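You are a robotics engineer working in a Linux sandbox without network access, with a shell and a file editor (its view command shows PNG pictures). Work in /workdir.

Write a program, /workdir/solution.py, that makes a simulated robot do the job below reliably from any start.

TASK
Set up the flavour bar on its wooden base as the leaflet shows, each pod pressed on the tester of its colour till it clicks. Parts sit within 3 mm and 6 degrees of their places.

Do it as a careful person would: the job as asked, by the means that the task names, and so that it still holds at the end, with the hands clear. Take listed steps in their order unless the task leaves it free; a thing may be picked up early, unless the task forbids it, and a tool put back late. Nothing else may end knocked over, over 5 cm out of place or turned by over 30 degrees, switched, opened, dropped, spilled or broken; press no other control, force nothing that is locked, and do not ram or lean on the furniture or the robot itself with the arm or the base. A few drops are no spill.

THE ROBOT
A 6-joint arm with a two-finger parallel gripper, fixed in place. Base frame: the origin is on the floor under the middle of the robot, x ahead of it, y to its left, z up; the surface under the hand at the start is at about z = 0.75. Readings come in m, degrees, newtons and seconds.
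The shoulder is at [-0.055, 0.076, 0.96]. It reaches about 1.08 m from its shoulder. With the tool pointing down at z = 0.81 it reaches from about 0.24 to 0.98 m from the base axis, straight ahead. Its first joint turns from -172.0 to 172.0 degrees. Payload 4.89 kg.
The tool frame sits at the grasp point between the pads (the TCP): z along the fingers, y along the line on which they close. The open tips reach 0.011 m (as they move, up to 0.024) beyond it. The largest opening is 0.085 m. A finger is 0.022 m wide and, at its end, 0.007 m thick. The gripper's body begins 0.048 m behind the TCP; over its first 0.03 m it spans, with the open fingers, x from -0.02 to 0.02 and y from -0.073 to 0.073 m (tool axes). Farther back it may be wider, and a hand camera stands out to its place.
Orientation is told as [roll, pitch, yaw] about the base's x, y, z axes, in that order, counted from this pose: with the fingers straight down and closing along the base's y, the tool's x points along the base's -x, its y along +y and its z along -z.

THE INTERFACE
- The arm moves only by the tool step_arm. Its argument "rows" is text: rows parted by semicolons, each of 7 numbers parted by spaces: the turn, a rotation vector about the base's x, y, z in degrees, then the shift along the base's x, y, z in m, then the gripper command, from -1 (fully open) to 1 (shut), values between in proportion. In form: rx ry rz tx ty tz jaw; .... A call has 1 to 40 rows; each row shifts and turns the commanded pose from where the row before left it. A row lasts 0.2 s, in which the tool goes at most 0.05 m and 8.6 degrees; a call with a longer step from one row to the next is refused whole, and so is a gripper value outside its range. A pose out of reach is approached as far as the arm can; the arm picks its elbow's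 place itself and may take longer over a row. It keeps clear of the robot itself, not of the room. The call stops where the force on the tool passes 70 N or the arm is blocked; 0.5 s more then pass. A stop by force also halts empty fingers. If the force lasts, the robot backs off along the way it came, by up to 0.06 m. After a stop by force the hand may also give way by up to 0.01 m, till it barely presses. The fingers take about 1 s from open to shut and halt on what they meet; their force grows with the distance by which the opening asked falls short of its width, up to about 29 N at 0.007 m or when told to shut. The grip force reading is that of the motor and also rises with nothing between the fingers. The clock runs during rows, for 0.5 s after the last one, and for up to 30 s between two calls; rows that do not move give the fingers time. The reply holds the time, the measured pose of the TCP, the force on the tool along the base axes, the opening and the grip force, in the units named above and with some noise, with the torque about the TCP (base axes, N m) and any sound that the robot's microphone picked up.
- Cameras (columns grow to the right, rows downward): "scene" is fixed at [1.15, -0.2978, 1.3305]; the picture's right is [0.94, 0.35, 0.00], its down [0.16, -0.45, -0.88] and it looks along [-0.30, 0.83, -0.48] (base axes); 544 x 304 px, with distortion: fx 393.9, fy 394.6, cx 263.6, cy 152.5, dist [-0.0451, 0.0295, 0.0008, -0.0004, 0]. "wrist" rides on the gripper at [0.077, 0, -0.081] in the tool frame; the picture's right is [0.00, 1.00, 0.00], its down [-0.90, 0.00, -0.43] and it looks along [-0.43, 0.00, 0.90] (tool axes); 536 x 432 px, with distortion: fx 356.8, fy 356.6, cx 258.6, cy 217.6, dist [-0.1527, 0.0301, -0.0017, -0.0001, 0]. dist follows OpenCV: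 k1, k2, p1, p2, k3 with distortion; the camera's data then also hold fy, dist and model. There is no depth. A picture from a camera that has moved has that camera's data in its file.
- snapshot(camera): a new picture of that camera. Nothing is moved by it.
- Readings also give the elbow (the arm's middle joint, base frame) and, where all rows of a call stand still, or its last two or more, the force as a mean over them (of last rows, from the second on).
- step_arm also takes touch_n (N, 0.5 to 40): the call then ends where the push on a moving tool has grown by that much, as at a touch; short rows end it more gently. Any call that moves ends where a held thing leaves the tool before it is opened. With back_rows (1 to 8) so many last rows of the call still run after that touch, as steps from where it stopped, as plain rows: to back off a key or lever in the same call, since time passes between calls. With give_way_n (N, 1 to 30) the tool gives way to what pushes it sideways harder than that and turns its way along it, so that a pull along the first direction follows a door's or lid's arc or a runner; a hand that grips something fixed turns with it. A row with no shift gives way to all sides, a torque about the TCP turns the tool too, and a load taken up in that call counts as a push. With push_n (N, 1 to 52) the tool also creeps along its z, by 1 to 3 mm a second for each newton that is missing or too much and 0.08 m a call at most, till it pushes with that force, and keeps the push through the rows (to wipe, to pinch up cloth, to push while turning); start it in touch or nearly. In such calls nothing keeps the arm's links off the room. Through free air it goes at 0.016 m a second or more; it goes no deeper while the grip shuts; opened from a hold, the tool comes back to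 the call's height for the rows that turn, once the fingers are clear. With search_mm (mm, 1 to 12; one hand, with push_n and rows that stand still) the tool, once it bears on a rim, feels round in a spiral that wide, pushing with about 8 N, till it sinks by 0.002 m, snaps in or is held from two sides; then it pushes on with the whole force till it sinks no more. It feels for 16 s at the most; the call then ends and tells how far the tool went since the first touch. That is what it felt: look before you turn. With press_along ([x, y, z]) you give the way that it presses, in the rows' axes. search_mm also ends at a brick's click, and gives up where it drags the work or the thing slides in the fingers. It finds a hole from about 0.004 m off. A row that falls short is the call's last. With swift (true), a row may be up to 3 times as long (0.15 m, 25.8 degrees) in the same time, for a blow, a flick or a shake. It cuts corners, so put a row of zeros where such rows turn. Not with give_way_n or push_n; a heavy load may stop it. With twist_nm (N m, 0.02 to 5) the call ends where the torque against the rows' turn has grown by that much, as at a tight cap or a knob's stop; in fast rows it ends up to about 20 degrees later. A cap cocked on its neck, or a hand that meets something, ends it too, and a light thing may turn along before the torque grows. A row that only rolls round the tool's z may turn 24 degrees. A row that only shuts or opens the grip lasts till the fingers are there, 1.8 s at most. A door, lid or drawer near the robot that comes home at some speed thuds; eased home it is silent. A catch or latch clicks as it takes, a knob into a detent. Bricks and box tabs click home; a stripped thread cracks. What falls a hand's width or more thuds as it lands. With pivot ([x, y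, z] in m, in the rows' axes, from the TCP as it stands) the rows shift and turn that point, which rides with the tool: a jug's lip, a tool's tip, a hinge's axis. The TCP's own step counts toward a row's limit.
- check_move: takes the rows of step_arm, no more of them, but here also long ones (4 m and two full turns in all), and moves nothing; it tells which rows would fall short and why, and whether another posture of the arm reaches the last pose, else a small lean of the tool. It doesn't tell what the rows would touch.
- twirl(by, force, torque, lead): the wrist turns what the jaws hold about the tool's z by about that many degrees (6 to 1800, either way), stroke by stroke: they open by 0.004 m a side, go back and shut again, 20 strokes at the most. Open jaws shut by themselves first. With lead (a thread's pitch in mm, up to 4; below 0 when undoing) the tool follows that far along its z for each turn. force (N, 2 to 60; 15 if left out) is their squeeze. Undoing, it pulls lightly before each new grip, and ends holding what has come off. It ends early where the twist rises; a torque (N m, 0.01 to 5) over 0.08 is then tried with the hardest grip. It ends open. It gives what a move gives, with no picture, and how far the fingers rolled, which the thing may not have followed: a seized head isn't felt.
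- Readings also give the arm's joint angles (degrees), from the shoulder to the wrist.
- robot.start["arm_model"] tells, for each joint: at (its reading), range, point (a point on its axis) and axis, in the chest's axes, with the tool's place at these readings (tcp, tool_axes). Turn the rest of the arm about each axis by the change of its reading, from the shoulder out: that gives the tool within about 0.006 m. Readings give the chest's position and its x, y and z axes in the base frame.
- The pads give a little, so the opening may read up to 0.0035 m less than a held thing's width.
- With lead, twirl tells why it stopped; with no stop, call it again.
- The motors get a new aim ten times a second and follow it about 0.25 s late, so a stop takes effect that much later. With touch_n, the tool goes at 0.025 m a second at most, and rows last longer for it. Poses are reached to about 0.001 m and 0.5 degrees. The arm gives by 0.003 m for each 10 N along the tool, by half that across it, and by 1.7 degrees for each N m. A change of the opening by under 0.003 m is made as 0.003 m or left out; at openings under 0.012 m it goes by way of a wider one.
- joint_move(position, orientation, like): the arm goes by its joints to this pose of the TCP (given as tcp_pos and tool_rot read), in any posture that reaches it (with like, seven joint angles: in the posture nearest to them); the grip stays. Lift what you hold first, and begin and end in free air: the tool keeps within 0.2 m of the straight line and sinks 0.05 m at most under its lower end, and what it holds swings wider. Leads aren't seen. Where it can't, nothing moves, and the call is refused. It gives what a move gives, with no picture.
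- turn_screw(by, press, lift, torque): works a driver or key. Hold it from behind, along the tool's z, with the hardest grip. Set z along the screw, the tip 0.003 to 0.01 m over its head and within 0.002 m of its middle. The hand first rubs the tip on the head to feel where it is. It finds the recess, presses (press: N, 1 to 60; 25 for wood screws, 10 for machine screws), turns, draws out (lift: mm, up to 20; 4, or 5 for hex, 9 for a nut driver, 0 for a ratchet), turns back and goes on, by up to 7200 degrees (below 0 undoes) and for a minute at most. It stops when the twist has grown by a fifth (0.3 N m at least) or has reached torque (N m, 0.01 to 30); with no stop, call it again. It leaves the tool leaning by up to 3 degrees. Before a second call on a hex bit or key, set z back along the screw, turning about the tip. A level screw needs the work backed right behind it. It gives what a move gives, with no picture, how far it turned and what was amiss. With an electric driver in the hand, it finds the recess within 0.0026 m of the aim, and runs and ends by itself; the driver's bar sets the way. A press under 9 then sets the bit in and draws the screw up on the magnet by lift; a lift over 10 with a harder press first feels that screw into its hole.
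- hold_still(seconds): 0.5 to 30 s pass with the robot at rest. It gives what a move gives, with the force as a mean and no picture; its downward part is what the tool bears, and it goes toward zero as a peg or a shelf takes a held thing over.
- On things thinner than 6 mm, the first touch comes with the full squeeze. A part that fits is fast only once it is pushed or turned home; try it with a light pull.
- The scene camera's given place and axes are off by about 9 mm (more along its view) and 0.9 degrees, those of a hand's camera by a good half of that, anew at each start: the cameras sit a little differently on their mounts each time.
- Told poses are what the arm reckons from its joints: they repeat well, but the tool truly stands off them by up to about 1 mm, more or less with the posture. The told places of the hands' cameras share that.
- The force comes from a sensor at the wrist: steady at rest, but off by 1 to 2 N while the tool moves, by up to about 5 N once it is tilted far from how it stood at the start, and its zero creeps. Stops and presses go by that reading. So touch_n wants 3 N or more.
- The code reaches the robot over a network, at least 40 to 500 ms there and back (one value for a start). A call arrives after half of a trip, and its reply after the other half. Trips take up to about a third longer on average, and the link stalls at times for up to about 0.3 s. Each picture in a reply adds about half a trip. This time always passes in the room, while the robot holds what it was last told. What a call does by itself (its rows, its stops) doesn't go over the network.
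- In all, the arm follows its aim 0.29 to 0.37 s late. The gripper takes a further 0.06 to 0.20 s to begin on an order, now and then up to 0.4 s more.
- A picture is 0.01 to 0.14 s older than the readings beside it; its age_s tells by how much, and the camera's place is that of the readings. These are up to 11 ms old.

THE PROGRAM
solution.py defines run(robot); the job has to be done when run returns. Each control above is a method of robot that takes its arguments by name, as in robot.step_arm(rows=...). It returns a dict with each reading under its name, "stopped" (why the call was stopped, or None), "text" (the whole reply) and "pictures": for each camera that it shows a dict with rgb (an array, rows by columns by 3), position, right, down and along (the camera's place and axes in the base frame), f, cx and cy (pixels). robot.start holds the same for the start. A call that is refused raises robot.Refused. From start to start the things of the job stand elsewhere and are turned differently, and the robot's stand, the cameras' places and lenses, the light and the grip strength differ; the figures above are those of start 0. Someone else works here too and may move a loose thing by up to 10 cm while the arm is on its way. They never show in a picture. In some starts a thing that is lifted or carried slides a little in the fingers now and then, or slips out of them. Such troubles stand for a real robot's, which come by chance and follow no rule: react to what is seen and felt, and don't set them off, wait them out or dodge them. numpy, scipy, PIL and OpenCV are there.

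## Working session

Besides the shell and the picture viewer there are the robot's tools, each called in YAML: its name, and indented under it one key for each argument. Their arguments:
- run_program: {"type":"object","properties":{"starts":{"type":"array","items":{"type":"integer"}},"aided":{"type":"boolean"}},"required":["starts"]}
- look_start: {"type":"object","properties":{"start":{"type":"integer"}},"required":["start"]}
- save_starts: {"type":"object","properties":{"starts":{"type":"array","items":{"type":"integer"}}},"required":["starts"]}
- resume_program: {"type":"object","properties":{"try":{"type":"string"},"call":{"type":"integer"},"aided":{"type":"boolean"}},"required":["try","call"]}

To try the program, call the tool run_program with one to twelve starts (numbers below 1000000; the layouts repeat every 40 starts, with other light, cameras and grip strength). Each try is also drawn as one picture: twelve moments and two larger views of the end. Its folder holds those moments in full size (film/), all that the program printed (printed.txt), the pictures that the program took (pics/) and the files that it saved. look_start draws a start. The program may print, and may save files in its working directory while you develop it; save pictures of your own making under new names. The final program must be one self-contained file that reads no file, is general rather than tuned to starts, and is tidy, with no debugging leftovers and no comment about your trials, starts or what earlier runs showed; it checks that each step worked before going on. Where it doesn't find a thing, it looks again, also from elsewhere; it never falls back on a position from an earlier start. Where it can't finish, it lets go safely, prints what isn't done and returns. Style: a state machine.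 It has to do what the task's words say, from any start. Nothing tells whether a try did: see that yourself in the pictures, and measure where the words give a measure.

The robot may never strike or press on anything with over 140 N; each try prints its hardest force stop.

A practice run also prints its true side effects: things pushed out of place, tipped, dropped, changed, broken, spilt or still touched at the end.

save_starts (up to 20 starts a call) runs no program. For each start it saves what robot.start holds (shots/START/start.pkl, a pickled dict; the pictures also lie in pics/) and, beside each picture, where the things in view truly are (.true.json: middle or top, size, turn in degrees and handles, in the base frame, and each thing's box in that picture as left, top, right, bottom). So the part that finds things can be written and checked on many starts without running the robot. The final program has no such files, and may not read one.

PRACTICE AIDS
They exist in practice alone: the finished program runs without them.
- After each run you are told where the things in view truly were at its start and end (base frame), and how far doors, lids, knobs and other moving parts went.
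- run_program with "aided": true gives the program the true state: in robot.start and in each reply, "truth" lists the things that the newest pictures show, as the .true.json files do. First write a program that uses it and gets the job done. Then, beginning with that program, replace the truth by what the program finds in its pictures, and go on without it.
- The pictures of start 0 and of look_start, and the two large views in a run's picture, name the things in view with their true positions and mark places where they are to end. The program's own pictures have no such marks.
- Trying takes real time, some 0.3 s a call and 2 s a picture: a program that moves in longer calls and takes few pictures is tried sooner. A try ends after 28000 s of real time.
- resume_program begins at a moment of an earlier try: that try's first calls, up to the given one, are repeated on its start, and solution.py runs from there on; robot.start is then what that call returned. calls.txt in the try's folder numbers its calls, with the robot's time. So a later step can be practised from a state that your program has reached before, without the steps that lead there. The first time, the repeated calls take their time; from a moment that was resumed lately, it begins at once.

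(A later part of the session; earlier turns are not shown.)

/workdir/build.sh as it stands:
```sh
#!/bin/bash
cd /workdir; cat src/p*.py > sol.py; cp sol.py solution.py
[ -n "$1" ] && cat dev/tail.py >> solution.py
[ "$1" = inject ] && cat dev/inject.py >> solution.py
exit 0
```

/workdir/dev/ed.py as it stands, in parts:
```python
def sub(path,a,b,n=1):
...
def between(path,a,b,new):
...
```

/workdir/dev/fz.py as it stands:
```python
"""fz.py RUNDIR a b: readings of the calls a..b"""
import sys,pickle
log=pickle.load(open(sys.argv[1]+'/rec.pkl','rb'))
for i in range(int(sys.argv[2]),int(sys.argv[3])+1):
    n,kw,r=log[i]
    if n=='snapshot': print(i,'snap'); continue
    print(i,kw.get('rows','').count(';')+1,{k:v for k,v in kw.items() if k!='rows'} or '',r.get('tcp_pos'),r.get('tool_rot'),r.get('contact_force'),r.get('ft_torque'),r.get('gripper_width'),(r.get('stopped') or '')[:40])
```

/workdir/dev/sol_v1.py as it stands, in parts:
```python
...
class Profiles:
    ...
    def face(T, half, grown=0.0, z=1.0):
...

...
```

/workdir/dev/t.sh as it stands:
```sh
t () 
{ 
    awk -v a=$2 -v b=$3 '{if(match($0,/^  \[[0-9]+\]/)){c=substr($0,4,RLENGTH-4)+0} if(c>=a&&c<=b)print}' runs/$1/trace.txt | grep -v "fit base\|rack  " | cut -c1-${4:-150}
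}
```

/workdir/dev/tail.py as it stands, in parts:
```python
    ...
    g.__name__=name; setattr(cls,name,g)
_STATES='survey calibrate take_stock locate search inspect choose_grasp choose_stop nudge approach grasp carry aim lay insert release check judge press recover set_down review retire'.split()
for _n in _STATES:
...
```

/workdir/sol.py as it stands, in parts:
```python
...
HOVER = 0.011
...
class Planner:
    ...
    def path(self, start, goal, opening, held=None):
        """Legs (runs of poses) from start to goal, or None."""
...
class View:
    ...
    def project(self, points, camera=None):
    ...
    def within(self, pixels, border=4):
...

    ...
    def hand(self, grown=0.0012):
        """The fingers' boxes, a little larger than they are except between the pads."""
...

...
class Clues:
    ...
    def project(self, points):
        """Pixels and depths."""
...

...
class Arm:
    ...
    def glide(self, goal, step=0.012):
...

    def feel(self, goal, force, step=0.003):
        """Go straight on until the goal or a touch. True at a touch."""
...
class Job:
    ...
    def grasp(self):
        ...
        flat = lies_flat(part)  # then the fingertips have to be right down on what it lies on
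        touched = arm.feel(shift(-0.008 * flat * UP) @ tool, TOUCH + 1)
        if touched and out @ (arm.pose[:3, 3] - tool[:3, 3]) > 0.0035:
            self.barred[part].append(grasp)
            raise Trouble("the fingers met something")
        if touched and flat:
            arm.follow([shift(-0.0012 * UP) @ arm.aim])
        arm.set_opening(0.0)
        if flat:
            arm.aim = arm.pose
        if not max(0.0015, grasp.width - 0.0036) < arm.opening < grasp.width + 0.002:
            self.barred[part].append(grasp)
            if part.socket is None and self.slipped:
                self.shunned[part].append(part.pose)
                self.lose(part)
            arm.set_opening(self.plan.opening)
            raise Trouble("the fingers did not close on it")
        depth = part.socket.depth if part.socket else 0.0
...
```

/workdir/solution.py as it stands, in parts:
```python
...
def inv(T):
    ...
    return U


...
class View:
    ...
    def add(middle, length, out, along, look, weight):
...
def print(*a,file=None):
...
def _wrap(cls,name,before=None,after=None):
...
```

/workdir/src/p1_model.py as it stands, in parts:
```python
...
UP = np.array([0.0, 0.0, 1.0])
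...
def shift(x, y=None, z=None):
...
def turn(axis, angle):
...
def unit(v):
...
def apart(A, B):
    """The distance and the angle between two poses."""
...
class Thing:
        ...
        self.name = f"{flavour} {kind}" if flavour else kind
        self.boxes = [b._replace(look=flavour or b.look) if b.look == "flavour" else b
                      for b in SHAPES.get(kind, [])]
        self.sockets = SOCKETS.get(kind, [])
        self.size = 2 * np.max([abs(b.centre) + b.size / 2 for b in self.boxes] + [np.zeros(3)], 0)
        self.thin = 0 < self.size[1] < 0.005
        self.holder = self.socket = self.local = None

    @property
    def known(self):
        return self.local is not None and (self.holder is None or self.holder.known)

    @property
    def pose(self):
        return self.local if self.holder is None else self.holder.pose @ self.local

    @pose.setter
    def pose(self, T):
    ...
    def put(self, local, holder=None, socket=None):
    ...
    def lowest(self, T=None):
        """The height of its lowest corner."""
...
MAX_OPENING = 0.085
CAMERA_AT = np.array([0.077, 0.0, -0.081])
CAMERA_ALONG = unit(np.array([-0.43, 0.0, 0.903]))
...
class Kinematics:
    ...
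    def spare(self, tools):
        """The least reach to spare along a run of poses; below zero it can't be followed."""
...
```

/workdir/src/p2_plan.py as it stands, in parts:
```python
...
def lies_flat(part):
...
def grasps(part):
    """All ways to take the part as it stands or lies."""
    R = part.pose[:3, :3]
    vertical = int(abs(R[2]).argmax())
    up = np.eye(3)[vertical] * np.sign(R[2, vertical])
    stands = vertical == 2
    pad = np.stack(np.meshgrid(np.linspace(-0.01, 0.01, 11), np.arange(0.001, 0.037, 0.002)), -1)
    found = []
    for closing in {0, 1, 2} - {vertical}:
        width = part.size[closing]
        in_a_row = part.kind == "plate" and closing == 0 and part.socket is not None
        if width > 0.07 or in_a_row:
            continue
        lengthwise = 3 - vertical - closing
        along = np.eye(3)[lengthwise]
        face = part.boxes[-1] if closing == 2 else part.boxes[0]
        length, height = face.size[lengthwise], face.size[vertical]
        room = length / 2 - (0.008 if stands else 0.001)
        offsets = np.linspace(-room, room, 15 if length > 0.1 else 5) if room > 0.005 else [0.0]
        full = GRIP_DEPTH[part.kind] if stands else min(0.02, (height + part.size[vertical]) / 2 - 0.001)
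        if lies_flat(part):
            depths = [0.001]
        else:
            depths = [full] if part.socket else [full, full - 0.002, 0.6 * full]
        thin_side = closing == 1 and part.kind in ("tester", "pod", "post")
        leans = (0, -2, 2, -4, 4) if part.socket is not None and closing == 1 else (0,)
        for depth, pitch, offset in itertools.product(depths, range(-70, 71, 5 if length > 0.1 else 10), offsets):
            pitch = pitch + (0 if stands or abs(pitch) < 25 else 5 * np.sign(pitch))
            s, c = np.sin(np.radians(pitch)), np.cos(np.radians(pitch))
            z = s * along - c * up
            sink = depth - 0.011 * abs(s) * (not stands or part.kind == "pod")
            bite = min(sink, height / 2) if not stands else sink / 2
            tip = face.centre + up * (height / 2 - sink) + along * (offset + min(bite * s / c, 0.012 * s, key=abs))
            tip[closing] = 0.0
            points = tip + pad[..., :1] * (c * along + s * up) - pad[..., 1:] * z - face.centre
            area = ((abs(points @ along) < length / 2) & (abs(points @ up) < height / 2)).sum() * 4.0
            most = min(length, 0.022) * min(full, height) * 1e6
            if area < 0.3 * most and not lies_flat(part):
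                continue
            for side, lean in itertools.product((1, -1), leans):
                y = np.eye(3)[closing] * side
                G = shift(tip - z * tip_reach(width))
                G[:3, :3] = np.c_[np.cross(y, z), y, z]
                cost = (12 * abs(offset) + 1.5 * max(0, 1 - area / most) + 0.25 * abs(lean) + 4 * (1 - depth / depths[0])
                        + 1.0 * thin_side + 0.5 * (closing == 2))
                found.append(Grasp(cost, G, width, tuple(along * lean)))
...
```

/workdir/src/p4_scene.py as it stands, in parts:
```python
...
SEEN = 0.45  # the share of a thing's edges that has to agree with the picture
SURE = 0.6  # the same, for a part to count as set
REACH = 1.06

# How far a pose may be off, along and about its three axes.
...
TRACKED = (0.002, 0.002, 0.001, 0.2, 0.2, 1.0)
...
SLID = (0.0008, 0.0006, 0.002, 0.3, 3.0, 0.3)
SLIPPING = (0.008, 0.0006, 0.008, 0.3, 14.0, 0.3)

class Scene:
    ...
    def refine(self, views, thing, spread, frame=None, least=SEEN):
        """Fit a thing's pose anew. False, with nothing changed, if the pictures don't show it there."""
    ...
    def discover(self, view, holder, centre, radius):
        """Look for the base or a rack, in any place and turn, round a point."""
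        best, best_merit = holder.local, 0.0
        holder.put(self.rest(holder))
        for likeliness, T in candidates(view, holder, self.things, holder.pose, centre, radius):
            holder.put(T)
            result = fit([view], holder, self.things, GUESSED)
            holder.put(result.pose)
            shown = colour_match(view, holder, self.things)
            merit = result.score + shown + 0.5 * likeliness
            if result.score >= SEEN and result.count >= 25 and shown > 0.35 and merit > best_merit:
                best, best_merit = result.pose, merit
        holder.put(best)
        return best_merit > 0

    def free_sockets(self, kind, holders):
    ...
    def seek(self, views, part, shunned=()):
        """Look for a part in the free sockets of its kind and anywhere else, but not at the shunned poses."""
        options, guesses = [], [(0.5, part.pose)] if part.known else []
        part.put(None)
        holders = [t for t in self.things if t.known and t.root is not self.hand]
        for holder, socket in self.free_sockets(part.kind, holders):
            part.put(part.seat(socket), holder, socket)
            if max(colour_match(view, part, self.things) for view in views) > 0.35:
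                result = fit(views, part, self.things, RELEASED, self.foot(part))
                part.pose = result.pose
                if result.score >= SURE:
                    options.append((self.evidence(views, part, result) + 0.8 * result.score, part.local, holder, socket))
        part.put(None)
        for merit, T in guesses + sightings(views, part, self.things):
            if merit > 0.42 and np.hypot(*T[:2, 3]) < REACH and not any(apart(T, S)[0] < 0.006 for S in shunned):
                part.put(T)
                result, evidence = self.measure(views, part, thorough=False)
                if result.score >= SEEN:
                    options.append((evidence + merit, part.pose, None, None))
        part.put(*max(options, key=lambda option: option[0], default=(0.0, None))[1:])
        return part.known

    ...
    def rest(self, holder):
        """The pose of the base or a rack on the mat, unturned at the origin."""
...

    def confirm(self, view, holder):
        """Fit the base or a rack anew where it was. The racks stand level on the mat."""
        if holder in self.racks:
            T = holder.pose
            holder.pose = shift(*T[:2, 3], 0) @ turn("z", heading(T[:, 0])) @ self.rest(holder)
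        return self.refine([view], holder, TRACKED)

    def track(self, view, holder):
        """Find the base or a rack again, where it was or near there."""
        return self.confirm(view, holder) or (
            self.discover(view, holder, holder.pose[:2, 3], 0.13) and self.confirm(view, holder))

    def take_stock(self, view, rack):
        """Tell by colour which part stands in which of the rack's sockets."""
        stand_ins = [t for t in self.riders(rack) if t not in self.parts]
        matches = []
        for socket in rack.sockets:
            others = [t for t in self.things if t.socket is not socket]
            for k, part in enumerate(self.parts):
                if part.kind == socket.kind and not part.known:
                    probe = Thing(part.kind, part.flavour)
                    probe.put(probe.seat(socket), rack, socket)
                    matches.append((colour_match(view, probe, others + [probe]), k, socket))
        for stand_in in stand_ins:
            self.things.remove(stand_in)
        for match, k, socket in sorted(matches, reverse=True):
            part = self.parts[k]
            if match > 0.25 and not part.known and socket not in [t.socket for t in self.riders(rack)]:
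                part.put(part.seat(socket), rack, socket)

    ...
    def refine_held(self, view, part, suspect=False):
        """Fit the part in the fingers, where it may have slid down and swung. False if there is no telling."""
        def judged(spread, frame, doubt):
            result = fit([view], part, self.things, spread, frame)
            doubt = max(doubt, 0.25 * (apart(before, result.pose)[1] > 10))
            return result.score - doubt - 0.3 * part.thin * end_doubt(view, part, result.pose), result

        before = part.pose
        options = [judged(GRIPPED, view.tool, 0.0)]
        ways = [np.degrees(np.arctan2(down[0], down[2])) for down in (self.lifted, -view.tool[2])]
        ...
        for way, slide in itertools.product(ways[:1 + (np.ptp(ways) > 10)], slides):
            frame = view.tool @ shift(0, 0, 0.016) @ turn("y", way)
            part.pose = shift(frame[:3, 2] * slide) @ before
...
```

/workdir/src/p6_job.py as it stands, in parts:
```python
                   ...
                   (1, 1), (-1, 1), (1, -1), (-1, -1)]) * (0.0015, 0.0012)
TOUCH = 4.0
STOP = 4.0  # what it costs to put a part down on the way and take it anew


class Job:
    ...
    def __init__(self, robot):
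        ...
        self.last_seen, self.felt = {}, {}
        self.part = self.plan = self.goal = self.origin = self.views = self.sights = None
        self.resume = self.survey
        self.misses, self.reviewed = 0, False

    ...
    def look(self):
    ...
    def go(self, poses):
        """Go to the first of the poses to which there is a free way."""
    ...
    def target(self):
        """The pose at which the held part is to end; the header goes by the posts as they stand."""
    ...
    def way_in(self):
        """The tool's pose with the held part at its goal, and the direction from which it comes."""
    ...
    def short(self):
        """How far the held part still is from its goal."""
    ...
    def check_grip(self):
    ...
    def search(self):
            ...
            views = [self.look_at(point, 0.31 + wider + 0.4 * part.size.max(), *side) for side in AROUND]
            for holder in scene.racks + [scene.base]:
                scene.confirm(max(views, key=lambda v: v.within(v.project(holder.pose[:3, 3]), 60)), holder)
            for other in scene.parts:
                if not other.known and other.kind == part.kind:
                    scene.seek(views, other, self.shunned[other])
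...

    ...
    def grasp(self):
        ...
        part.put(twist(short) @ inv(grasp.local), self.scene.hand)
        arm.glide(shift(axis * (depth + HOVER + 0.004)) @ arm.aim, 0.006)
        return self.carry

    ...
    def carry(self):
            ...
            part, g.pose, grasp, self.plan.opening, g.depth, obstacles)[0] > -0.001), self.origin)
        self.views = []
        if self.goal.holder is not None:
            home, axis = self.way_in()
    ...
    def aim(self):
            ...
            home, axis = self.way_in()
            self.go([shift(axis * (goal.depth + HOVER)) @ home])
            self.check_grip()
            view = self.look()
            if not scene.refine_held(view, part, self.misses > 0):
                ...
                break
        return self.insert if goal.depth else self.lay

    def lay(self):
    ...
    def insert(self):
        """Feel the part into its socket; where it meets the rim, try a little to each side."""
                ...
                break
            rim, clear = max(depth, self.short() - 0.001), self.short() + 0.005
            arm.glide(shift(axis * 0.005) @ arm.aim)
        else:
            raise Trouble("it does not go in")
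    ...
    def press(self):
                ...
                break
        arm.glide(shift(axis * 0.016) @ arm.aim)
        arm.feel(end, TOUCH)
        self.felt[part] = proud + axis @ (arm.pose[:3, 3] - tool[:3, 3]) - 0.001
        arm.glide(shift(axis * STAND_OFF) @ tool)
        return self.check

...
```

```bash
cd /workdir && export OMP_NUM_THREADS=1 && grep -h -A1 -E "LOCATE|REVIEW" runs/019_start*/trace.txt | grep -E "fit (base|tester rack|plate rack)" | awk '{k=$2; v=($2=="base")?$3:$4; print k,v}' | sort | awk '{a[$1]=a[$1]" "$2} END{for(k in a){n=split(a[k],b," "); print k,n,b[1],b[2],b[3],b[int(n*0.1)+1],b[int(n*0.25)+1],b[int(n/2)]}}'; grep -h "measure " runs/019_start{2,8,43,45,46,47,49,50,51,53,54}/trace.txt | grep -o "[0-9.]*/[-0-9.]*" | cut -d/ -f2 | sort -n | head -12 | tr '\n' ' '
python3 - <<'E'
import sys; sys.path.insert(0,'dev')
from ed import *
# holders
sub('p4_scene.py','''        best, best_merit = holder.local, 0.0
        holder.put(self.rest(holder))
''','''        before, options = holder.local, []
        holder.put(self.rest(holder))
''')
sub('p4_scene.py','''            merit = result.score + shown + 0.5 * likeliness
            if result.score >= SEEN and result.count >= 25 and shown > 0.35 and merit > best_merit:
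                best, best_merit = result.pose, merit
        holder.put(best)
        return best_merit > 0
''','''            if result.score >= SEEN and result.count >= 25:
                options.append((result.score + shown + 0.5 * likeliness, shown, result.pose))
        _, shown, best = max(options, key=lambda option: option[0], default=(0.0, 0.0, None))
        holder.put(best if shown > 0.3 else before)
        return shown > 0.3
''')
sub('p4_scene.py','''    def confirm(self, view, holder):''','''    def confirm(self, view, holder, least=SEEN):''')
sub('p4_scene.py','''        return self.refine([view], holder, TRACKED)
''','''        return self.refine([view], holder, TRACKED, least=least)
''')
between('p4_scene.py','    def track(','    def take_stock','''    def track(self, view, holder):
        """Find the base or a rack again, where it was or near there; one socket off, it would still fit fairly."""
        if self.confirm(view, holder, CLEAR):
            return True
        self.discover(view, holder, holder.pose[:2, 3], 0.13)
        return self.confirm(view, holder)

''')
sub('p4_scene.py','''REACH = 1.06
''','''CLEAR = 0.7  # the same, for there to be no need to look any further
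REACH = 1.06
''')
sub('p4_scene.py','''                if result.score >= SEEN:
                    options.append((evidence + merit''','''                if result.score >= SEEN and evidence > 0.6:
                    options.append((evidence + merit''')
sub('p4_scene.py','''SLIPPING = ''','''SWUNG = (0.0008, 0.0006, 0.001, 0.3, 4.0, 0.3)
SLIPPING = ''')
sub('p4_scene.py','frame = view.tool @ shift(0, 0, 0.016) @ turn("y", way)','frame = view.tool @ PADS @ turn("y", way)')
sub('p1_model.py','''CAMERA_AT =''','''PADS = shift(0, 0, 0.016)  # the point round which a held part swings
CAMERA_AT =''')
# job
sub('p6_job.py','''            for holder in scene.racks + [scene.base]:
                scene.confirm(max(views, key=lambda v: v.within(v.project(holder.pose[:3, 3]), 60)), holder)
''','''            for holder in scene.racks + [scene.base]:
                for view in [v for v in views if v.within(v.project(holder.pose[:3, 3]), 120)][:1]:
                    scene.track(view, holder)
''')
sub('p6_job.py','arm.glide(shift(axis * 0.016) @ arm.aim)','arm.glide(shift(axis * (0.008 + 0.0006 * force)) @ arm.aim)')
sub('p6_job.py','''    @property
    def slipped(self):''','''    def rest_on_rim(self):
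        """The held part has touched the rim of its goal, which tells how far down it hangs in the fingers."""
        self.scene.hand.put(self.arm.pose)
        rim = self.part.lowest(self.target()) + self.goal.depth + TOUCH_GAP
        self.part.pose = shift(UP * (rim - self.part.lowest())) @ self.part.pose

    @property
    def slipped(self):''')
sub('p6_job.py','''TOUCH = 4.0
''','''TOUCH = 4.0
TOUCH_GAP = 0.001  # how far the hand stands back after a touch
''')
sub('p6_job.py','''            self.go([shift(axis * (goal.depth + HOVER)) @ home])
            self.check_grip()
''','''            hover = shift(axis * (goal.depth + HOVER)) @ home
            higher = shift(axis * 0.016) @ hover  # the last bit is felt, as the part may hang lower than it looks
            if self.short() > goal.depth + HOVER + 0.016 and self.planner.kin.spare([higher]) > 0.001:
                self.go([higher, hover])
                if self.arm.feel(hover, TOUCH):
                    self.check_grip()
                    self.rest_on_rim()
                    self.arm.glide(shift(axis * HOVER) @ self.arm.aim)
            else:
                self.go([hover])
            self.check_grip()
''')
sub('p6_job.py','''        return self.insert if goal.depth else self.lay
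''','''        slid = part.thin and apart(part.local, self.gripped)[0] > 0.0025
        return self.lay if not goal.depth else self.sound if slid or self.misses else self.insert

    def sound(self):
        """The part may have slid: touch the rim beside its socket with it, and see how it has swung."""
        arm, depth = self.arm, self.goal.depth
        self.sounded = True
        home, axis = self.way_in()
        beside = shift(0.0045 * unit(np.cross(axis, np.cross(home[:3, 1], axis)))) @ home
        arm.glide(shift(axis * max(self.short(), depth + HOVER - 0.003)) @ beside)
        touched = arm.feel(shift(axis * (depth - 0.01)) @ beside, TOUCH)
        self.check_grip()
        if touched:
            self.rest_on_rim()
            self.scene.refine([self.look()], self.part, SWUNG, arm.pose @ PADS, SURE)
            self.rest_on_rim()
        arm.glide(shift(axis * (depth + HOVER - self.short())) @ arm.aim)
        return self.insert
''')
sub('p6_job.py','''            rim, clear = max(depth, self.short() - 0.001), self.short() + 0.005
            arm.glide(shift(axis * 0.005) @ arm.aim)
''','''            rim, clear = max(depth, self.short() - TOUCH_GAP), self.short() + 0.005
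            arm.glide(shift(axis * 0.005) @ arm.aim)
            if rim > depth + 0.002 and not self.sounded:
                return self.sound
''')
sub('p6_job.py','''        self.views = []
        if self.goal.holder''','''        self.views, self.sounded = [], False
        if self.goal.holder''')
sub('p6_job.py','''        arm.glide(shift(axis * (depth + HOVER + 0.004)) @ arm.aim, 0.006)
''','''        self.gripped = part.local
        arm.glide(shift(axis * (depth + HOVER + 0.004)) @ arm.aim, 0.006)
''')
sub('p6_job.py','self.origin = self.views = self.sights = None','self.origin = self.gripped = self.views = self.sights = None')
sub('p6_job.py','self.misses, self.reviewed = 0, False','self.misses, self.sounded, self.reviewed = 0, False, False')
sub('p6_job.py','tool[:3, 3]) - 0.001\n','tool[:3, 3]) - TOUCH_GAP\n')
sub('/workdir/dev/tail.py','aim lay insert','aim sound lay insert')
E
./build.sh debug; python3 -c "import sol"; . dev/t.sh; grep -n -A60 -m1 "left the tool" runs/019_start8/trace.txt | grep -v "fit base\|rack  " | cut -c1-150 | head -70
```

```text
tester 66 0.63 0.66 0.67 0.85 0.88 0.91
base 23 0.66 0.70 0.73 0.73 0.74 0.77
plate 87 0.75 0.80 0.81 0.87 0.90 0.91
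0.10 0.10 1.02 1.02 1.03 1.04 1.11 1.13 1.14 1.14 1.14 1.14 107:     !![80] heard=None stopped=stopped in row 5: the held thing left the tool; the commanded pose is now the measured one
108-cherry plate: stopped in row 5: the held thing left the tool; the commanded pose is now the measured one
109-  [81] RECOVER cherry plate
110-  [82] SEARCH cherry plate
114-       seek cherry plate True [768.  289.9 753.4] up [ 0. 10. -0.] None
115-  [88] INSPECT cherry plate
116-       measure cherry plate 2 views 0.98/1.69 [768.4 290.5 753.3] up [ 0.2 10.  -0. ]
117-       measure cherry plate 3 views 0.97/1.67 [768.  290.5 753.7] up [ 0.2 10.  -0. ]
118-  [94] CHOOSE_GRASP cherry plate
119-       plan cost 7.8 w40 open52 tilt 45/45 lean 0.0 at [ 0.  24.8 43.9] goal base flip
120-  [94] APPROACH cherry plate
121-       fit cherry plate   0.93 n64 [-0.5 -1.2 -0.2  0.1  0.1 -0.3]
122-       fit cherry plate   0.85 n257 [ 0.  -0.  -0.1  0.1 -0.2  0.1]
123-  [97] GRASP cherry plate
124-       feel 5.0 True left 2.9  F [1.6, 4.1, 1.7]
125-       grip 0.0
126-cherry plate: the fingers did not close on it
127-  [102] RECOVER cherry plate
128-  [103] SEARCH cherry plate
132-       seek cherry plate True [768.2 290.  753.1] up [ 0.1 10.  -0. ] None
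133-  [109] INSPECT cherry plate
134-       measure cherry plate 2 views 1.00/1.70 [768.1 290.5 754.1] up [ 0.1 10.   0. ]
135-       measure cherry plate 3 views 0.98/1.68 [768.1 290.2 753.6] up [ 0.1 10.   0. ]
136-  [115] CHOOSE_GRASP cherry plate
137-       plan cost 8.3 w40 open52 tilt 45/45 lean 0.0 at [ 0.  24.8 33.4] goal base flip
138-  [115] APPROACH cherry plate
139-       fit cherry plate   0.88 n64 [-0.7 -1.2 -0.1 -0.1  0.1  0. ]
140-       fit cherry plate   0.83 n257 [-0.   0.   0.  -0.1 -0.2  0. ]
141-  [118] GRASP cherry plate
142-       feel 5.0 True left 2.8  F [1.4, 3.7, 2.5]
143-       grip 0.0
144-cherry plate: the fingers did not close on it
145-  [123] RECOVER cherry plate
146-  [124] SEARCH cherry plate
150-       seek cherry plate True [766.9 293.  752.9] up [ 0.1 10.  -0. ] None
151-  [130] INSPECT cherry plate
152-       measure cherry plate 2 views 0.95/1.65 [766.8 293.4 754. ] up [ 0.1 10.  -0.1]
153-       measure cherry plate 3 views 0.87/1.57 [766.7 293.1 753.8] up [ 0.1 10.   0. ]
154-  [136] CHOOSE_GRASP cherry plate
155-  [136] CHOOSE_STOP cherry plate
156-       plan cost 13.2 w40 open52 tilt 1/0 lean 0.0 at [ 0.  23.7  0. ] goal None 
157-  [138] APPROACH cherry plate
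158-       fit cherry plate   0.91 n64 [ 0.2  0.4 -0.1  0.1  0.3  0.1]
159-       fit cherry plate   0.91 n257 [ 0.   0.1  0.1 -0.1 -0.3  0.1]
160-  [141] GRASP cherry plate
161-       feel 5.0 True left 2.1  F [0.1, 0.3, 1.1]
162-       grip 40.1
163-  [146] CARRY cherry plate
164-  [146] AIM cherry plate
165-       fit cherry plate   1.00 n41 [-0.5 -0.2  0.1 -0.1  0.2  0.1]
166-       fit cherry plate   1.00 n41 [-0.7 -0.2  0.3 -0.1  0.2  0.1]
167-  [148] LAY cherry plate
```

```bash
cd /workdir && . dev/t.sh; t 019_start8 148 290 | grep -E "plan|feel|grip|plate:|\] (INSERT|LAY|RELEASE|CHECK)|measure .* 3 v" | cut -c1-130 | head -50; echo; for s in 43 49 50 54; do grep -E -A6 "plan cost .* w4[04] " runs/019_start$s/trace.txt | grep -E "plan|feel|grip" | cut -c1-110; done
```

```text
  [148] LAY cherry plate
       feel 4.0 True left 10.2 short 2.2 of 0.0 F [0.2, 0.3, 1.2]
  [149] RELEASE cherry plate
       measure cherry plate 3 views 0.98/1.66 [529.  411.4 753.6] up [-0.1 10.  -0. ]
       plan cost 7.7 w40 open52 tilt 45/45 lean 0.0 at [ 0.  24.8 43.9] goal base flip
       feel 5.0 True left 2.5  F [2.6, 1.9, 2.7]
       grip 0.0
cherry plate: the fingers did not close on it
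       measure cherry plate 3 views 0.98/1.66 [529.1 411.2 753.6] up [-0.1 10.  -0. ]
       plan cost 8.2 w40 open52 tilt 45/45 lean 0.0 at [ 0.  24.8 33.4] goal base flip
       feel 5.0 True left 2.3  F [2.5, 2.1, 2.7]
       grip 0.0
cherry plate: the fingers did not close on it
       measure cherry plate 3 views 0.95/1.62 [530.7 411.3 753.4] up [-0.1 10.  -0. ]
       plan cost 10.3 w40 open52 tilt 55/35 lean 0.0 at [ 0.  22.9 19.4] goal plate rack flip
       feel 5.0 True left 3.0  F [3.0, 2.1, 3.8]
       grip 40.1
  [211] INSERT cherry plate
       feel 4.0 True left 18.5 short 12.5 of 13.0 F [2.4, 3.0, 0.9]
       feel 4.0 True left 19.7 short 13.7 of 13.0 F [2.5, 2.7, 1.3]
       feel 4.0 True left 17.9 short 11.9 of 13.0 F [2.0, 2.7, 0.8]
       feel 4.0 True left 19.2 short 13.2 of 13.0 F [2.0, 2.7, 1.2]
       feel 4.0 True left 18.4 short 12.4 of 13.0 F [1.7, 2.3, 0.4]
       feel 4.0 True left 19.5 short 13.5 of 13.0 F [2.0, 3.1, 1.1]
       feel 4.0 True left 19.3 short 13.3 of 13.0 F [2.3, 3.0, 1.6]
       feel 4.0 True left 19.3 short 13.3 of 13.0 F [2.4, 2.5, 1.7]
       feel 4.0 True left 17.8 short 11.8 of 13.0 F [2.7, 2.7, 0.0]
       feel 4.0 True left 19.3 short 13.3 of 13.0 F [2.7, 2.7, 1.8]
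       feel 4.0 True left 17.9 short 11.9 of 13.0 F [2.1, 2.9, 0.6]
cherry plate: it does not go in
  [249] INSERT cherry plate
       feel 4.0 True left 18.3 short 12.3 of 13.0 F [2.2, 2.5, 1.0]
       feel 4.0 True left 19.7 short 13.7 of 13.0 F [2.2, 3.2, 1.1]
       feel 4.0 True left 6.5 short 0.5 of 13.0 F [2.5, 3.0, 1.9]
  [257] RELEASE cherry plate
       plan cost 0.5 w4 open16 tilt 10/10 lean 0.0 at [ 8.4  0.  26.2] goal base 
       feel 5.0 False left 0.6  F [0.9, 0.0, 1.2]
       grip 4.1
  [272] INSERT cherry plate
       feel 4.0 True left 5.6 short -0.4 of 12.0 F [-0.9, -0.2, 1.1]
  [274] RELEASE cherry plate
  [276] CHECK cherry plate
       plan cost 0.4 w24 open30 tilt 0/0 lean 0.0 at [ 0.   0.  37.3] goal base 
       feel 5.0 False left 0.2  F [-0.1, -0.1, 0.6]
       grip 24.0
  [290] INSERT tobacco tester
       feel 4.0 True left 6.5 short 0.5 of 17.0 F [0.5, -0.1, 1.4]
```

```bash
cd /workdir && export OMP_NUM_THREADS=1 && python3 - <<'E'
import sys; sys.path.insert(0,'dev')
from ed import *
sub('p2_plan.py','''        room = length / 2 - (0.008 if stands else 0.001)''','''        room = length / 2 - (0.008 if stands else 0.005 if flat else 0.001)''')
sub('p2_plan.py','''    stands = vertical == 2
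''','''    stands, flat = vertical == 2, lies_flat(part)
''')
sub('p2_plan.py','''        if lies_flat(part):
            depths''','''        if flat:
            depths''')
sub('p2_plan.py','''            tip = face.centre + up * (height / 2 - sink) + along * (offset + min(bite * s / c, 0.012 * s, key=abs))
''','''            lead = np.clip(0.022 * s, -0.0075, 0.0075) if flat else min(bite * s / c, 0.012 * s, key=abs)
            tip = face.centre + up * (height / 2 - sink) + along * (offset + lead)
''')
sub('p2_plan.py','and not lies_flat(part):','and not flat:')
sub('p4_scene.py','''        self.discover(view, holder, holder.pose[:2, 3], 0.13)
        return self.confirm''','''        before = holder.pose
        if self.discover(view, holder, before[:2, 3], 0.13) and np.less(apart(before, holder.pose), (0.003, 1.5)).all():
            holder.pose = before
        return self.confirm''')
E
./build.sh debug; sed -n 40,70p dev/plantest.py | cut -c1-200; cat dev/flathead.py | cut -c1-220; cat dev/inject.py
```

```text
    h,sk=j.places[p]; p.put(p.seat(sk),h,sk)
    if tag: out.append(p.name[0]+p.kind[:3]+':'+tag)
if __name__=='__main__':
  for s in map(int,sys.argv[1:]):
    j=world(s); out=[]; t0=time.time()
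    for p in sorted(j.scene.parts,key=lambda p:(ORDER.index(p.kind),p.socket is None)):
        if p.known: carry(j,p,out)
    print(s,'%.0fs'%(time.time()-t0),'|'.join(out),flush=True)
from plantest import *
for s in map(int,sys.argv[1:]):
    j=world(s); t0=time.time()
    for p in j.scene.parts[:-1]: h,sk=j.places[p]; p.put(p.seat(sk),h,sk)
    p=j.part=j.scene.parts[-1]; c=j.scene.base.pose[:3,3]*(1,1,0); spot=c-0.24*unit(c)+UP*TABLE_Z; out=[]
    Rr=turn('z',heading(spot)+77*s)@turn('x',90); p.put(shift(spot-UP*p.lowest(Rr))@Rr); carry(j,p,out)
    B=j.scene.base.pose; print(s,'%.0fs'%(time.time()-t0),out[0][5:],end=' | ',flush=True)


# ---- practice only: let go of some parts on the way, to try the recovery
_rng=np.random.default_rng(); _TODROP=[None]
_travel=Arm.travel
def _dropping(s,legs):
    j=_J[0]; fr=_sys._getframe(2).f_code.co_name
    if _TODROP[0] is None:
        P=j.scene.parts; _TODROP[0]={P[k]:'carry' if _rng.random()<0.75 else 'aim' for k in _PICK(_rng)}
    if _REPLAY[0] or _TODROP[0].get(j.held)!=fr: return _travel(s,legs)
    del _TODROP[0][j.held]; poses=[T for leg in legs for T in leg[1:]]; k=int(_rng.integers(0,len(poses)))
    print('     ## INJECTED DROP',j.held.name,k,len(poses))
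    if k: s.follow(poses[:k])
    a=_rng.uniform(0,360); T=shift(poses[k][:3,3]+UP*0.01)@twist(np.r_[0,0,0,9*np.cos(a),9*np.sin(a),0])@shift(-poses[k][:3,3])@poses[k]
    s.follow(line(s.aim,T if j.planner.kin.spare([T])>0.002 else poses[k],0.04)[1:])
    s.jaw=1-2*(j.plan.opening)/MAX_OPENING; s.follow([s.aim]*2); s.follow(line(s.aim,shift(-0.012,-0.008,0.035)@s.aim)[1:]); s.set_opening(0.0)
    raise Trouble('the held thing left the tool')
Arm.travel=_dropping
def _PICK(r): return [r.integers(4),4+r.integers(4),8+r.integers(4),12+r.integers(2),14]
```

```bash
cd /workdir && export OMP_NUM_THREADS=1 && cat > dev/slide.py <<'E'


# ---- practice only: the belief of how a part is held is moved by a slide, to try the answer to it
_rng=np.random.default_rng(); _SL=set()
def _slide(j,out):
    p=j.part
    if j.held and p not in _SL and _rng.random()<(1 if p.thin else 0.25):
        _SL.add(p); d,a=_rng.uniform(2,19)/1e3*(0.5 if p.kind=='pod' else 1),_rng.choice([-4,4])
        print('     ## INJECTED SLIDE',p.name,round(d*1e3),a)
        j.gripped=p.local=shift(-d*j.scene.lifted*(1,0,1))@PADS@turn('y',-a)@inv(PADS)@p.local
_wrap(Job,'grasp',None,_slide)
E
sed -i 's|^exit 0|[ "$1" = slide ] \&\& cat dev/slide.py >> solution.py\nexit 0|' build.sh; ./build.sh slide; cd dev; (timeout 560 python3 plantest.py $(seq 0 19) > /tmp/p1.txt 2>&1 & timeout 560 python3 plantest.py $(seq 20 39) > /tmp/p2.txt 2>&1; wait); cat /tmp/p1.txt /tmp/p2.txt | wc -l;  cat /tmp/p1.txt /tmp/p2.txt | grep -E "FAIL|NOPATH|LOOP|DRAG|Error" | cut -c1-250
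```

```text
40
2 14s tpod:0/0T(10) 54/35(4) |cpod:DRAG 54/35(5) 
4 16s tpod:0/0T(10) 54/35(4) |mpod:DRAG 45/45(6) |cpod:0/0T(9) 54/35(4) 
7 8s mpod:DRAG 54/35(4) |vpod:45/45(6) 
29 13s tpod:45/45(5) |vpod:0/0T(9) 54/35(4) |cpod:DRAG 10/10T(9) 54/35(4) 
32 14s tpod:DRAG 45/45(6) |vpod:10/10T(12) 54/35(4) |cpod:12/10T(9) 54/35(4) 
38 12s cpla:10/10F(4) |tpod:19/70(6) |vpod:DRAG 45/45(6) |cpod:0/0T(14) 54/35R(10) 10/10(3) 
```

```bash
cd /workdir && tail -5 solution.py | cut -c1-100
```

```text
    if j.held and p not in _SL and _rng.random()<(1 if p.thin else 0.25):
        _SL.add(p); d,a=_rng.uniform(2,19)/1e3*(0.5 if p.kind=='pod' else 1),_rng.choice([-4,4])
        print('     ## INJECTED SLIDE',p.name,round(d*1e3),a)
        j.gripped=p.local=shift(-d*j.scene.lifted*(1,0,1))@PADS@turn('y',-a)@inv(PADS)@p.local
_wrap(Job,'grasp',None,_slide)
```

run_program:
  starts: [52,54,8,21,3,16]
  aided: true

```text
start 52: the program ran to its end; ended at 1322 s after 512 calls; force stops 0; side effects: none; picture: runs/020_start52/film.png
truly, at the start (base frame, m): flavour bar base middle [0.598, 0.423, 0.764], turned -153.0 degrees; tobacco plate middle [0.751, 0.199, 0.78], turned -45.0 degrees; tobacco tester middle [0.429, 0.635, 0.796], turned -45.0 degrees; menthol plate middle [0.686, 0.264, 0.78], turned -45.0 degrees; menthol tester middle [0.494, 0.57, 0.796], turned -45.0 degrees; vanilla tester middle [0.396, 0.668, 0.796], turned -45.0 degrees; cherry plate middle [0.718, 0.232, 0.78], turned -45.0 degrees; cherry tester middle [0.461, 0.602, 0.796], turned -45.0 degrees; grooved post middle [0.739, 0.284, 0.834], turned -45.0 degrees; grooved post middle [0.803, 0.22, 0.834], turned -45.0 degrees; header board middle [0.812, 0.293, 0.788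], turned -45.0 degrees; tobacco pod middle [0.455, 0.466, 0.759], turned -153.0 degrees; menthol pod middle [0.5, 0.508, 0.759], turned -165.0 degrees; vanilla pod middle [0.381, 0.588, 0.781], turned -45.0 degrees; cherry pod middle [0.33, 0.672, 0.758], turned -164.0 degrees
truly, at the end (base frame, m): flavour bar base middle [0.598, 0.423, 0.764], turned -153.0 degrees; tobacco plate middle [0.65, 0.494, 0.787], turned -153.0 degrees; tobacco tester middle [0.667, 0.46, 0.799], turned -155.0 degrees; menthol plate middle [0.603, 0.471, 0.786], turned -153.0 degrees; menthol tester middle [0.621, 0.436, 0.798], turned -153.0 degrees; vanilla plate middle [0.557, 0.447, 0.786], turned -153.0 degrees; vanilla tester middle [0.574, 0.413, 0.798], turned -153.0 degrees; cherry plate middle [0.51, 0.424, 0.785], turned -153.0 degrees; cherry tester middle [0.528, 0.389, 0.797], turned -153.0 degrees; grooved post middle [0.694, 0.428, 0.835], turned -153.0 degrees; grooved post middle [0.537, 0.349, 0.833], turned -153.0 degrees; header board middle [0.614, 0.388, 0.902], turned -153.0 degrees; tobacco pod middle [0.667, 0.459, 0.848], turned 26.0 degrees; menthol pod middle [0.62, 0.436, 0.847], turned 27.0 degrees; vanilla pod middle [0.574, 0.412, 0.846], turned 27.0 degrees; cherry pod middle [0.528, 0.389, 0.846], turned -152.0 degrees
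vanilla pod: stopped in row 7: the held thing left the tool; the commanded pose is now the measured one
menthol pod: it is not where it was seen
menthol pod: it is not where it was seen
The flavour bar is set up.
calls 513 pics 136 cpu 419 clock 1321.1

start 54: the program ran to its end; ended at 998 s after 509 calls; force stops 0; side effects: none; picture: runs/020_start54/film.png
truly, at the start (base frame, m): flavour bar base middle [0.722, 0.387, 0.764], turned -120.0 degrees; tobacco plate middle [0.892, 0.199, 0.78], turned -45.0 degrees; tobacco tester middle [0.57, 0.635, 0.796], turned -45.0 degrees; menthol plate middle [0.827, 0.264, 0.78], turned -45.0 degrees; menthol tester middle [0.635, 0.57, 0.796], turned -45.0 degrees; vanilla plate middle [0.925, 0.167, 0.78], turned -45.0 degrees; vanilla tester middle [0.537, 0.668, 0.796], turned -45.0 degrees; cherry plate middle [0.86, 0.232, 0.78], turned -45.0 degrees; cherry tester middle [0.602, 0.602, 0.796], turned -45.0 degrees; grooved post middle [0.88, 0.284, 0.834], turned -45.0 degrees; grooved post middle [0.944, 0.22, 0.834], turned -45.0 degrees; header board middle [0.954, 0.293, 0.788], turned -45.0 degrees; tobacco pod middle [0.645, 0.488, 0.759], turned 136.0 degrees; menthol pod middle [0.555, 0.555, 0.781], turned -45.0 degrees; vanilla pod middle [0.672, 0.535, 0.759], turned -174.0 degrees; cherry pod middle [0.44, 0.599, 0.756], turned -128.0 degrees
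truly, at the end (base frame, m): flavour bar base middle [0.723, 0.385, 0.764], turned -121.0 degrees; tobacco plate middle [0.729, 0.471, 0.787], turned -121.0 degrees; tobacco tester middle [0.761, 0.453, 0.799], turned -121.0 degrees; menthol plate middle [0.703, 0.427, 0.786], turned -121.0 degrees; menthol tester middle [0.735, 0.408, 0.798], turned -121.0 degrees; vanilla plate middle [0.675, 0.383, 0.785], turned -121.0 degrees; vanilla tester middle [0.708, 0.364, 0.797], turned 59.0 degrees; cherry plate middle [0.649, 0.338, 0.784], turned -120.0 degrees; cherry tester middle [0.681, 0.319, 0.797], turned -120.0 degrees; grooved post middle [0.71, 0.289, 0.833], turned -121.0 degrees; grooved post middle [0.8, 0.441, 0.835], turned -121.0 degrees; header board middle [0.754, 0.364, 0.902], turned -120.0 degrees; tobacco pod middle [0.76, 0.453, 0.847], turned 59.0 degrees; menthol pod middle [0.734, 0.408, 0.847], turned -120.0 degrees; vanilla pod middle [0.707, 0.363, 0.846], turned 60.0 degrees; cherry pod middle [0.681, 0.318, 0.845], turned 60.0 degrees
truly, parts that move: puff tester's pump knob slides from 0 (shut) to 78 (open) mm: -0 at the start, -0 to -0 on the way, -0 at the end; blister cover turns from 0 (shut) to 120 (open) degrees: -0 at the start, -0 to -0 on the way, -0 at the end; 12 V socket switch turns from -12 (shut) to 12 (open) degrees: -12 at the start, -12 to -12 on the way, -12 at the end; outlet B switch turns from -12 (shut) to 12 (open) degrees: -12 at the start, -12 to -12 on the way, -12 at the end
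vanilla tester: stopped in row 5: the held thing left the tool; the commanded pose is now the measured one
header: it is not in its socket
The flavour bar is set up.
calls 510 pics 138 cpu 224 clock 998.1

start 8: the program ran to its end; ended at 2231 s after 831 calls; force stops 0; side effects: none; picture: runs/020_start8/film.png
truly, at the start (base frame, m): flavour bar base middle [0.718, 0.558, 0.765], turned -36.0 degrees; tobacco plate middle [0.857, 0.309, 0.78], turned -50.0 degrees; tobacco tester middle [0.534, 0.741, 0.796], turned -45.0 degrees; menthol plate middle [0.799, 0.38, 0.78], turned -50.0 degrees; menthol tester middle [0.599, 0.676, 0.796], turned -45.0 degrees; vanilla plate middle [0.887, 0.274, 0.78], turned -50.0 degrees; vanilla tester middle [0.502, 0.774, 0.796], turned -45.0 degrees; cherry plate middle [0.828, 0.345, 0.78], turned -50.0 degrees; cherry tester middle [0.567, 0.709, 0.796], turned -45.0 degrees; grooved post middle [0.853, 0.394, 0.834], turned -50.0 degrees; grooved post middle [0.911, 0.325, 0.834], turned -50.0 degrees; header board middle [0.927, 0.397, 0.788], turned -50.0 degrees; tobacco pod middle [0.552, 0.629, 0.781], turned -45.0 degrees; menthol pod middle [0.519, 0.661, 0.781], turned -45.0 degrees; vanilla pod middle [0.49, 0.627, 0.756], turned -148.0 degrees; cherry pod middle [0.549, 0.804, 0.759], turned -157.0 degrees
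truly, at the end (base frame, m): flavour bar base middle [0.718, 0.558, 0.765], turned -36.0 degrees; tobacco plate middle [0.631, 0.572, 0.787], turned -36.0 degrees; tobacco tester middle [0.654, 0.603, 0.799], turned -36.0 degrees; menthol plate middle [0.674, 0.541, 0.787], turned -36.0 degrees; menthol tester middle [0.696, 0.572, 0.799], turned -36.0 degrees; vanilla plate middle [0.716, 0.511, 0.787], turned -36.0 degrees; vanilla tester middle [0.738, 0.542, 0.799], turned -36.0 degrees; cherry plate middle [0.758, 0.48, 0.787], turned -36.0 degrees; cherry tester middle [0.78, 0.511, 0.799], turned -36.0 degrees; grooved post middle [0.812, 0.537, 0.835], turned 144.0 degrees; grooved post middle [0.669, 0.64, 0.835], turned -36.0 degrees; header board middle [0.767, 0.688, 0.755], turned 151.0 degrees; tobacco pod middle [0.654, 0.603, 0.848], turned -36.0 degrees; menthol pod middle [0.696, 0.572, 0.848], turned -36.0 degrees; vanilla pod middle [0.738, 0.542, 0.848], turned 144.0 degrees; cherry pod middle [0.78, 0.511, 0.848], turned 144.0 degrees
header: the fingertips missed it
header: it is not in its socket
header: the fingers did not close on it
header: the fingers did not close on it
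header: the fingers did not close on it
header: it is not where it was seen
header: it is not where it was seen
header: the fingers did not close on it
header: the fingers did not close on it
header: it is no longer where it was
header: it is not in its socket
header: there is no room to take it
post: it is not in its socket
post: it is not where it was seen
post: there is no free way
Not done: header
calls 832 pics 257 cpu 686 clock 2230.4

start 21: the program ran to its end; ended at 2233 s after 971 calls; force stops 0; side effects: none; picture: runs/020_start21/film.png
truly, at the start (base frame, m): flavour bar base middle [0.789, 0.469, 0.765], turned 130.0 degrees; tobacco plate middle [0.923, 0.228, 0.78], turned -49.0 degrees; tobacco tester middle [0.605, 0.671, 0.796], turned -45.0 degrees; menthol plate middle [0.863, 0.297, 0.78], turned -49.0 degrees; menthol tester middle [0.67, 0.606, 0.796], turned -45.0 degrees; vanilla plate middle [0.954, 0.194, 0.78], turned -49.0 degrees; vanilla tester middle [0.572, 0.703, 0.796], turned -45.0 degrees; cherry plate middle [0.893, 0.263, 0.78], turned -49.0 degrees; cherry tester middle [0.638, 0.638, 0.796], turned -45.0 degrees; grooved post middle [0.917, 0.313, 0.834], turned -49.0 degrees; grooved post middle [0.976, 0.245, 0.834], turned -49.0 degrees; header board middle [0.991, 0.318, 0.788], turned -49.0 degrees; tobacco pod middle [0.531, 0.589, 0.756], turned 45.0 degrees; menthol pod middle [0.594, 0.521, 0.756], turned -120.0 degrees; vanilla pod middle [0.558, 0.623, 0.781], turned -45.0 degrees; cherry pod middle [0.473, 0.636, 0.756], turned 103.0 degrees
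truly, at the end (base frame, m): flavour bar base middle [0.789, 0.469, 0.765], turned 130.0 degrees; tobacco plate middle [0.87, 0.435, 0.791], turned -50.0 degrees; tobacco tester middle [0.841, 0.411, 0.799], turned 130.0 degrees; menthol plate middle [0.836, 0.475, 0.787], turned 130.0 degrees; menthol tester middle [0.808, 0.451, 0.799], turned 130.0 degrees; vanilla plate middle [0.803, 0.515, 0.787], turned 130.0 degrees; vanilla tester middle [0.775, 0.49, 0.799], turned 130.0 degrees; cherry plate middle [0.77, 0.554, 0.787], turned 130.0 degrees; cherry tester middle [0.741, 0.531, 0.799], turned 130.0 degrees; grooved post middle [0.704, 0.512, 0.835], turned -50.0 degrees; grooved post middle [0.972, 0.249, 0.835], turned -49.0 degrees; header board middle [0.993, 0.315, 0.788], turned -49.0 degrees; tobacco pod middle [0.841, 0.411, 0.848], turned 129.0 degrees; menthol pod middle [0.808, 0.451, 0.848], turned 129.0 degrees; vanilla pod middle [0.775, 0.49, 0.848], turned -50.0 degrees; cherry pod middle [0.741, 0.531, 0.848], turned 130.0 degrees
tobacco plate: it does not go in
tobacco plate: it is not in its socket
vanilla plate: it sticks on the way in
tobacco plate: it is not where it was seen
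tobacco plate: it is not where it was seen
tobacco plate: it is not to be seen
tobacco plate: it is not where it was seen
tobacco plate: it is not where it was seen
tobacco plate: it is not where it was seen
tobacco plate: it is not where it was seen
tobacco plate: it is not to be seen
tobacco plate: it is not where it was seen
post: it is not in its socket
post: it is not where it was seen
post: it is not in its socket
post: it is not in its socket
post: it is not to be seen
post: it is not where it was seen
post: it is not where it was seen
post: it is not in its socket
post: it is not in its socket
post: it is not to be seen
post: it is not where it was seen
Not done: tobacco plate, post, header
calls 972 pics 343 cpu 801 clock 2232.7

start 3: the program ran to its end; ended at 1298 s after 591 calls; force stops 0; side effects: none; picture: runs/020_start3/film.png
truly, at the start (base frame, m): flavour bar base middle [0.725, 0.488, 0.765], turned 139.0 degrees; tobacco plate middle [0.868, 0.24, 0.78], turned -39.0 degrees; tobacco tester middle [0.535, 0.67, 0.796], turned -45.0 degrees; menthol plate middle [0.796, 0.298, 0.78], turned -39.0 degrees; menthol tester middle [0.6, 0.605, 0.796], turned -45.0 degrees; vanilla plate middle [0.903, 0.211, 0.78], turned -39.0 degrees; vanilla tester middle [0.502, 0.703, 0.796], turned -45.0 degrees; cherry plate middle [0.832, 0.269, 0.78], turned -39.0 degrees; cherry tester middle [0.567, 0.638, 0.796], turned -45.0 degrees; grooved post middle [0.847, 0.323, 0.834], turned -39.0 degrees; grooved post middle [0.917, 0.266, 0.834], turned -39.0 degrees; header board middle [0.919, 0.34, 0.788], turned -39.0 degrees; tobacco pod middle [0.577, 0.501, 0.759], turned -123.0 degrees; menthol pod middle [0.518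, 0.526, 0.756], turned -158.0 degrees; vanilla pod middle [0.487, 0.623, 0.781], turned -45.0 degrees; cherry pod middle [0.405, 0.638, 0.756], turned 13.0 degrees
truly, at the end (base frame, m): flavour bar base middle [0.724, 0.488, 0.765], turned 139.0 degrees; tobacco plate middle [0.809, 0.467, 0.787], turned 139.0 degrees; tobacco tester middle [0.784, 0.438, 0.799], turned 139.0 degrees; menthol plate middle [0.77, 0.501, 0.787], turned 139.0 degrees; menthol tester middle [0.746, 0.472, 0.799], turned 139.0 degrees; vanilla plate middle [0.731, 0.535, 0.787], turned 139.0 degrees; vanilla tester middle [0.706, 0.506, 0.799], turned 139.0 degrees; cherry plate middle [0.691, 0.569, 0.787], turned -41.0 degrees; cherry tester middle [0.666, 0.54, 0.799], turned 139.0 degrees; grooved post middle [0.633, 0.516, 0.835], turned -41.0 degrees; grooved post middle [0.766, 0.402, 0.835], turned -41.0 degrees; header board middle [0.699, 0.459, 0.903], turned 139.0 degrees; tobacco pod middle [0.784, 0.438, 0.848], turned 139.0 degrees; menthol pod middle [0.746, 0.472, 0.848], turned 139.0 degrees; vanilla pod middle [0.706, 0.506, 0.848], turned -41.0 degrees; cherry pod middle [0.666, 0.54, 0.848], turned 139.0 degrees
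cherry plate: it sticks on the way in
cherry plate: it is not in its socket
header: it is not in its socket
The flavour bar is set up.
calls 592 pics 151 cpu 223 clock 1297.3

start 16: the program ran to its end; ended at 1371 s after 571 calls; force stops 0; side effects: none; picture: runs/020_start16/film.png
truly, at the start (base frame, m): flavour bar base middle [0.558, 0.392, 0.764], turned 85.0 degrees; tobacco plate middle [0.751, 0.2, 0.78], turned -45.0 degrees; tobacco tester middle [0.428, 0.635, 0.796], turned -45.0 degrees; menthol plate middle [0.686, 0.265, 0.78], turned -45.0 degrees; menthol tester middle [0.493, 0.57, 0.796], turned -45.0 degrees; vanilla plate middle [0.783, 0.167, 0.78], turned -45.0 degrees; vanilla tester middle [0.396, 0.668, 0.796], turned -45.0 degrees; cherry plate middle [0.718, 0.232, 0.78], turned -45.0 degrees; cherry tester middle [0.461, 0.603, 0.796], turned -45.0 degrees; grooved post middle [0.739, 0.284, 0.834], turned -45.0 degrees; grooved post middle [0.802, 0.22, 0.834], turned -45.0 degrees; header board middle [0.812, 0.294, 0.788], turned -45.0 degrees; tobacco pod middle [0.36, 0.538, 0.756], turned 57.0 degrees; menthol pod middle [0.411, 0.489, 0.756], turned 135.0 degrees; vanilla pod middle [0.381, 0.588, 0.781], turned -45.0 degrees; cherry pod middle [0.427, 0.704, 0.759], turned 63.0 degrees
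truly, at the end (base frame, m): flavour bar base middle [0.558, 0.392, 0.764], turned 85.0 degrees; tobacco plate middle [0.591, 0.311, 0.785], turned 85.0 degrees; tobacco tester middle [0.553, 0.314, 0.797], turned 83.0 degrees; menthol plate middle [0.594, 0.362, 0.786], turned 85.0 degrees; menthol tester middle [0.557, 0.365, 0.797], turned 85.0 degrees; vanilla plate middle [0.598, 0.414, 0.786], turned 85.0 degrees; vanilla tester middle [0.562, 0.417, 0.798], turned 85.0 degrees; cherry plate middle [0.603, 0.466, 0.787], turned 85.0 degrees; cherry tester middle [0.565, 0.469, 0.799], turned 85.0 degrees; grooved post middle [0.513, 0.306, 0.833], turned -95.0 degrees; grooved post middle [0.527, 0.482, 0.835], turned -95.0 degrees; header board middle [0.519, 0.393, 0.902], turned 85.0 degrees; tobacco pod middle [0.553, 0.313, 0.845], turned 83.0 degrees; menthol pod middle [0.557, 0.364, 0.846], turned 86.0 degrees; vanilla pod middle [0.561, 0.416, 0.847], turned -95.0 degrees; cherry pod middle [0.565, 0.469, 0.848], turned 85.0 degrees
header: stopped in row 5: the held thing left the tool; the commanded pose is now the measured one
header: stopped in row 24: the held thing left the tool; the commanded pose is now the measured one
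header: the plate rack is no longer where it was
header: stopped in row 9: the held thing left the tool; the commanded pose is now the measured one
The flavour bar is set up.
calls 572 pics 162 cpu 395 clock 1370.7
```

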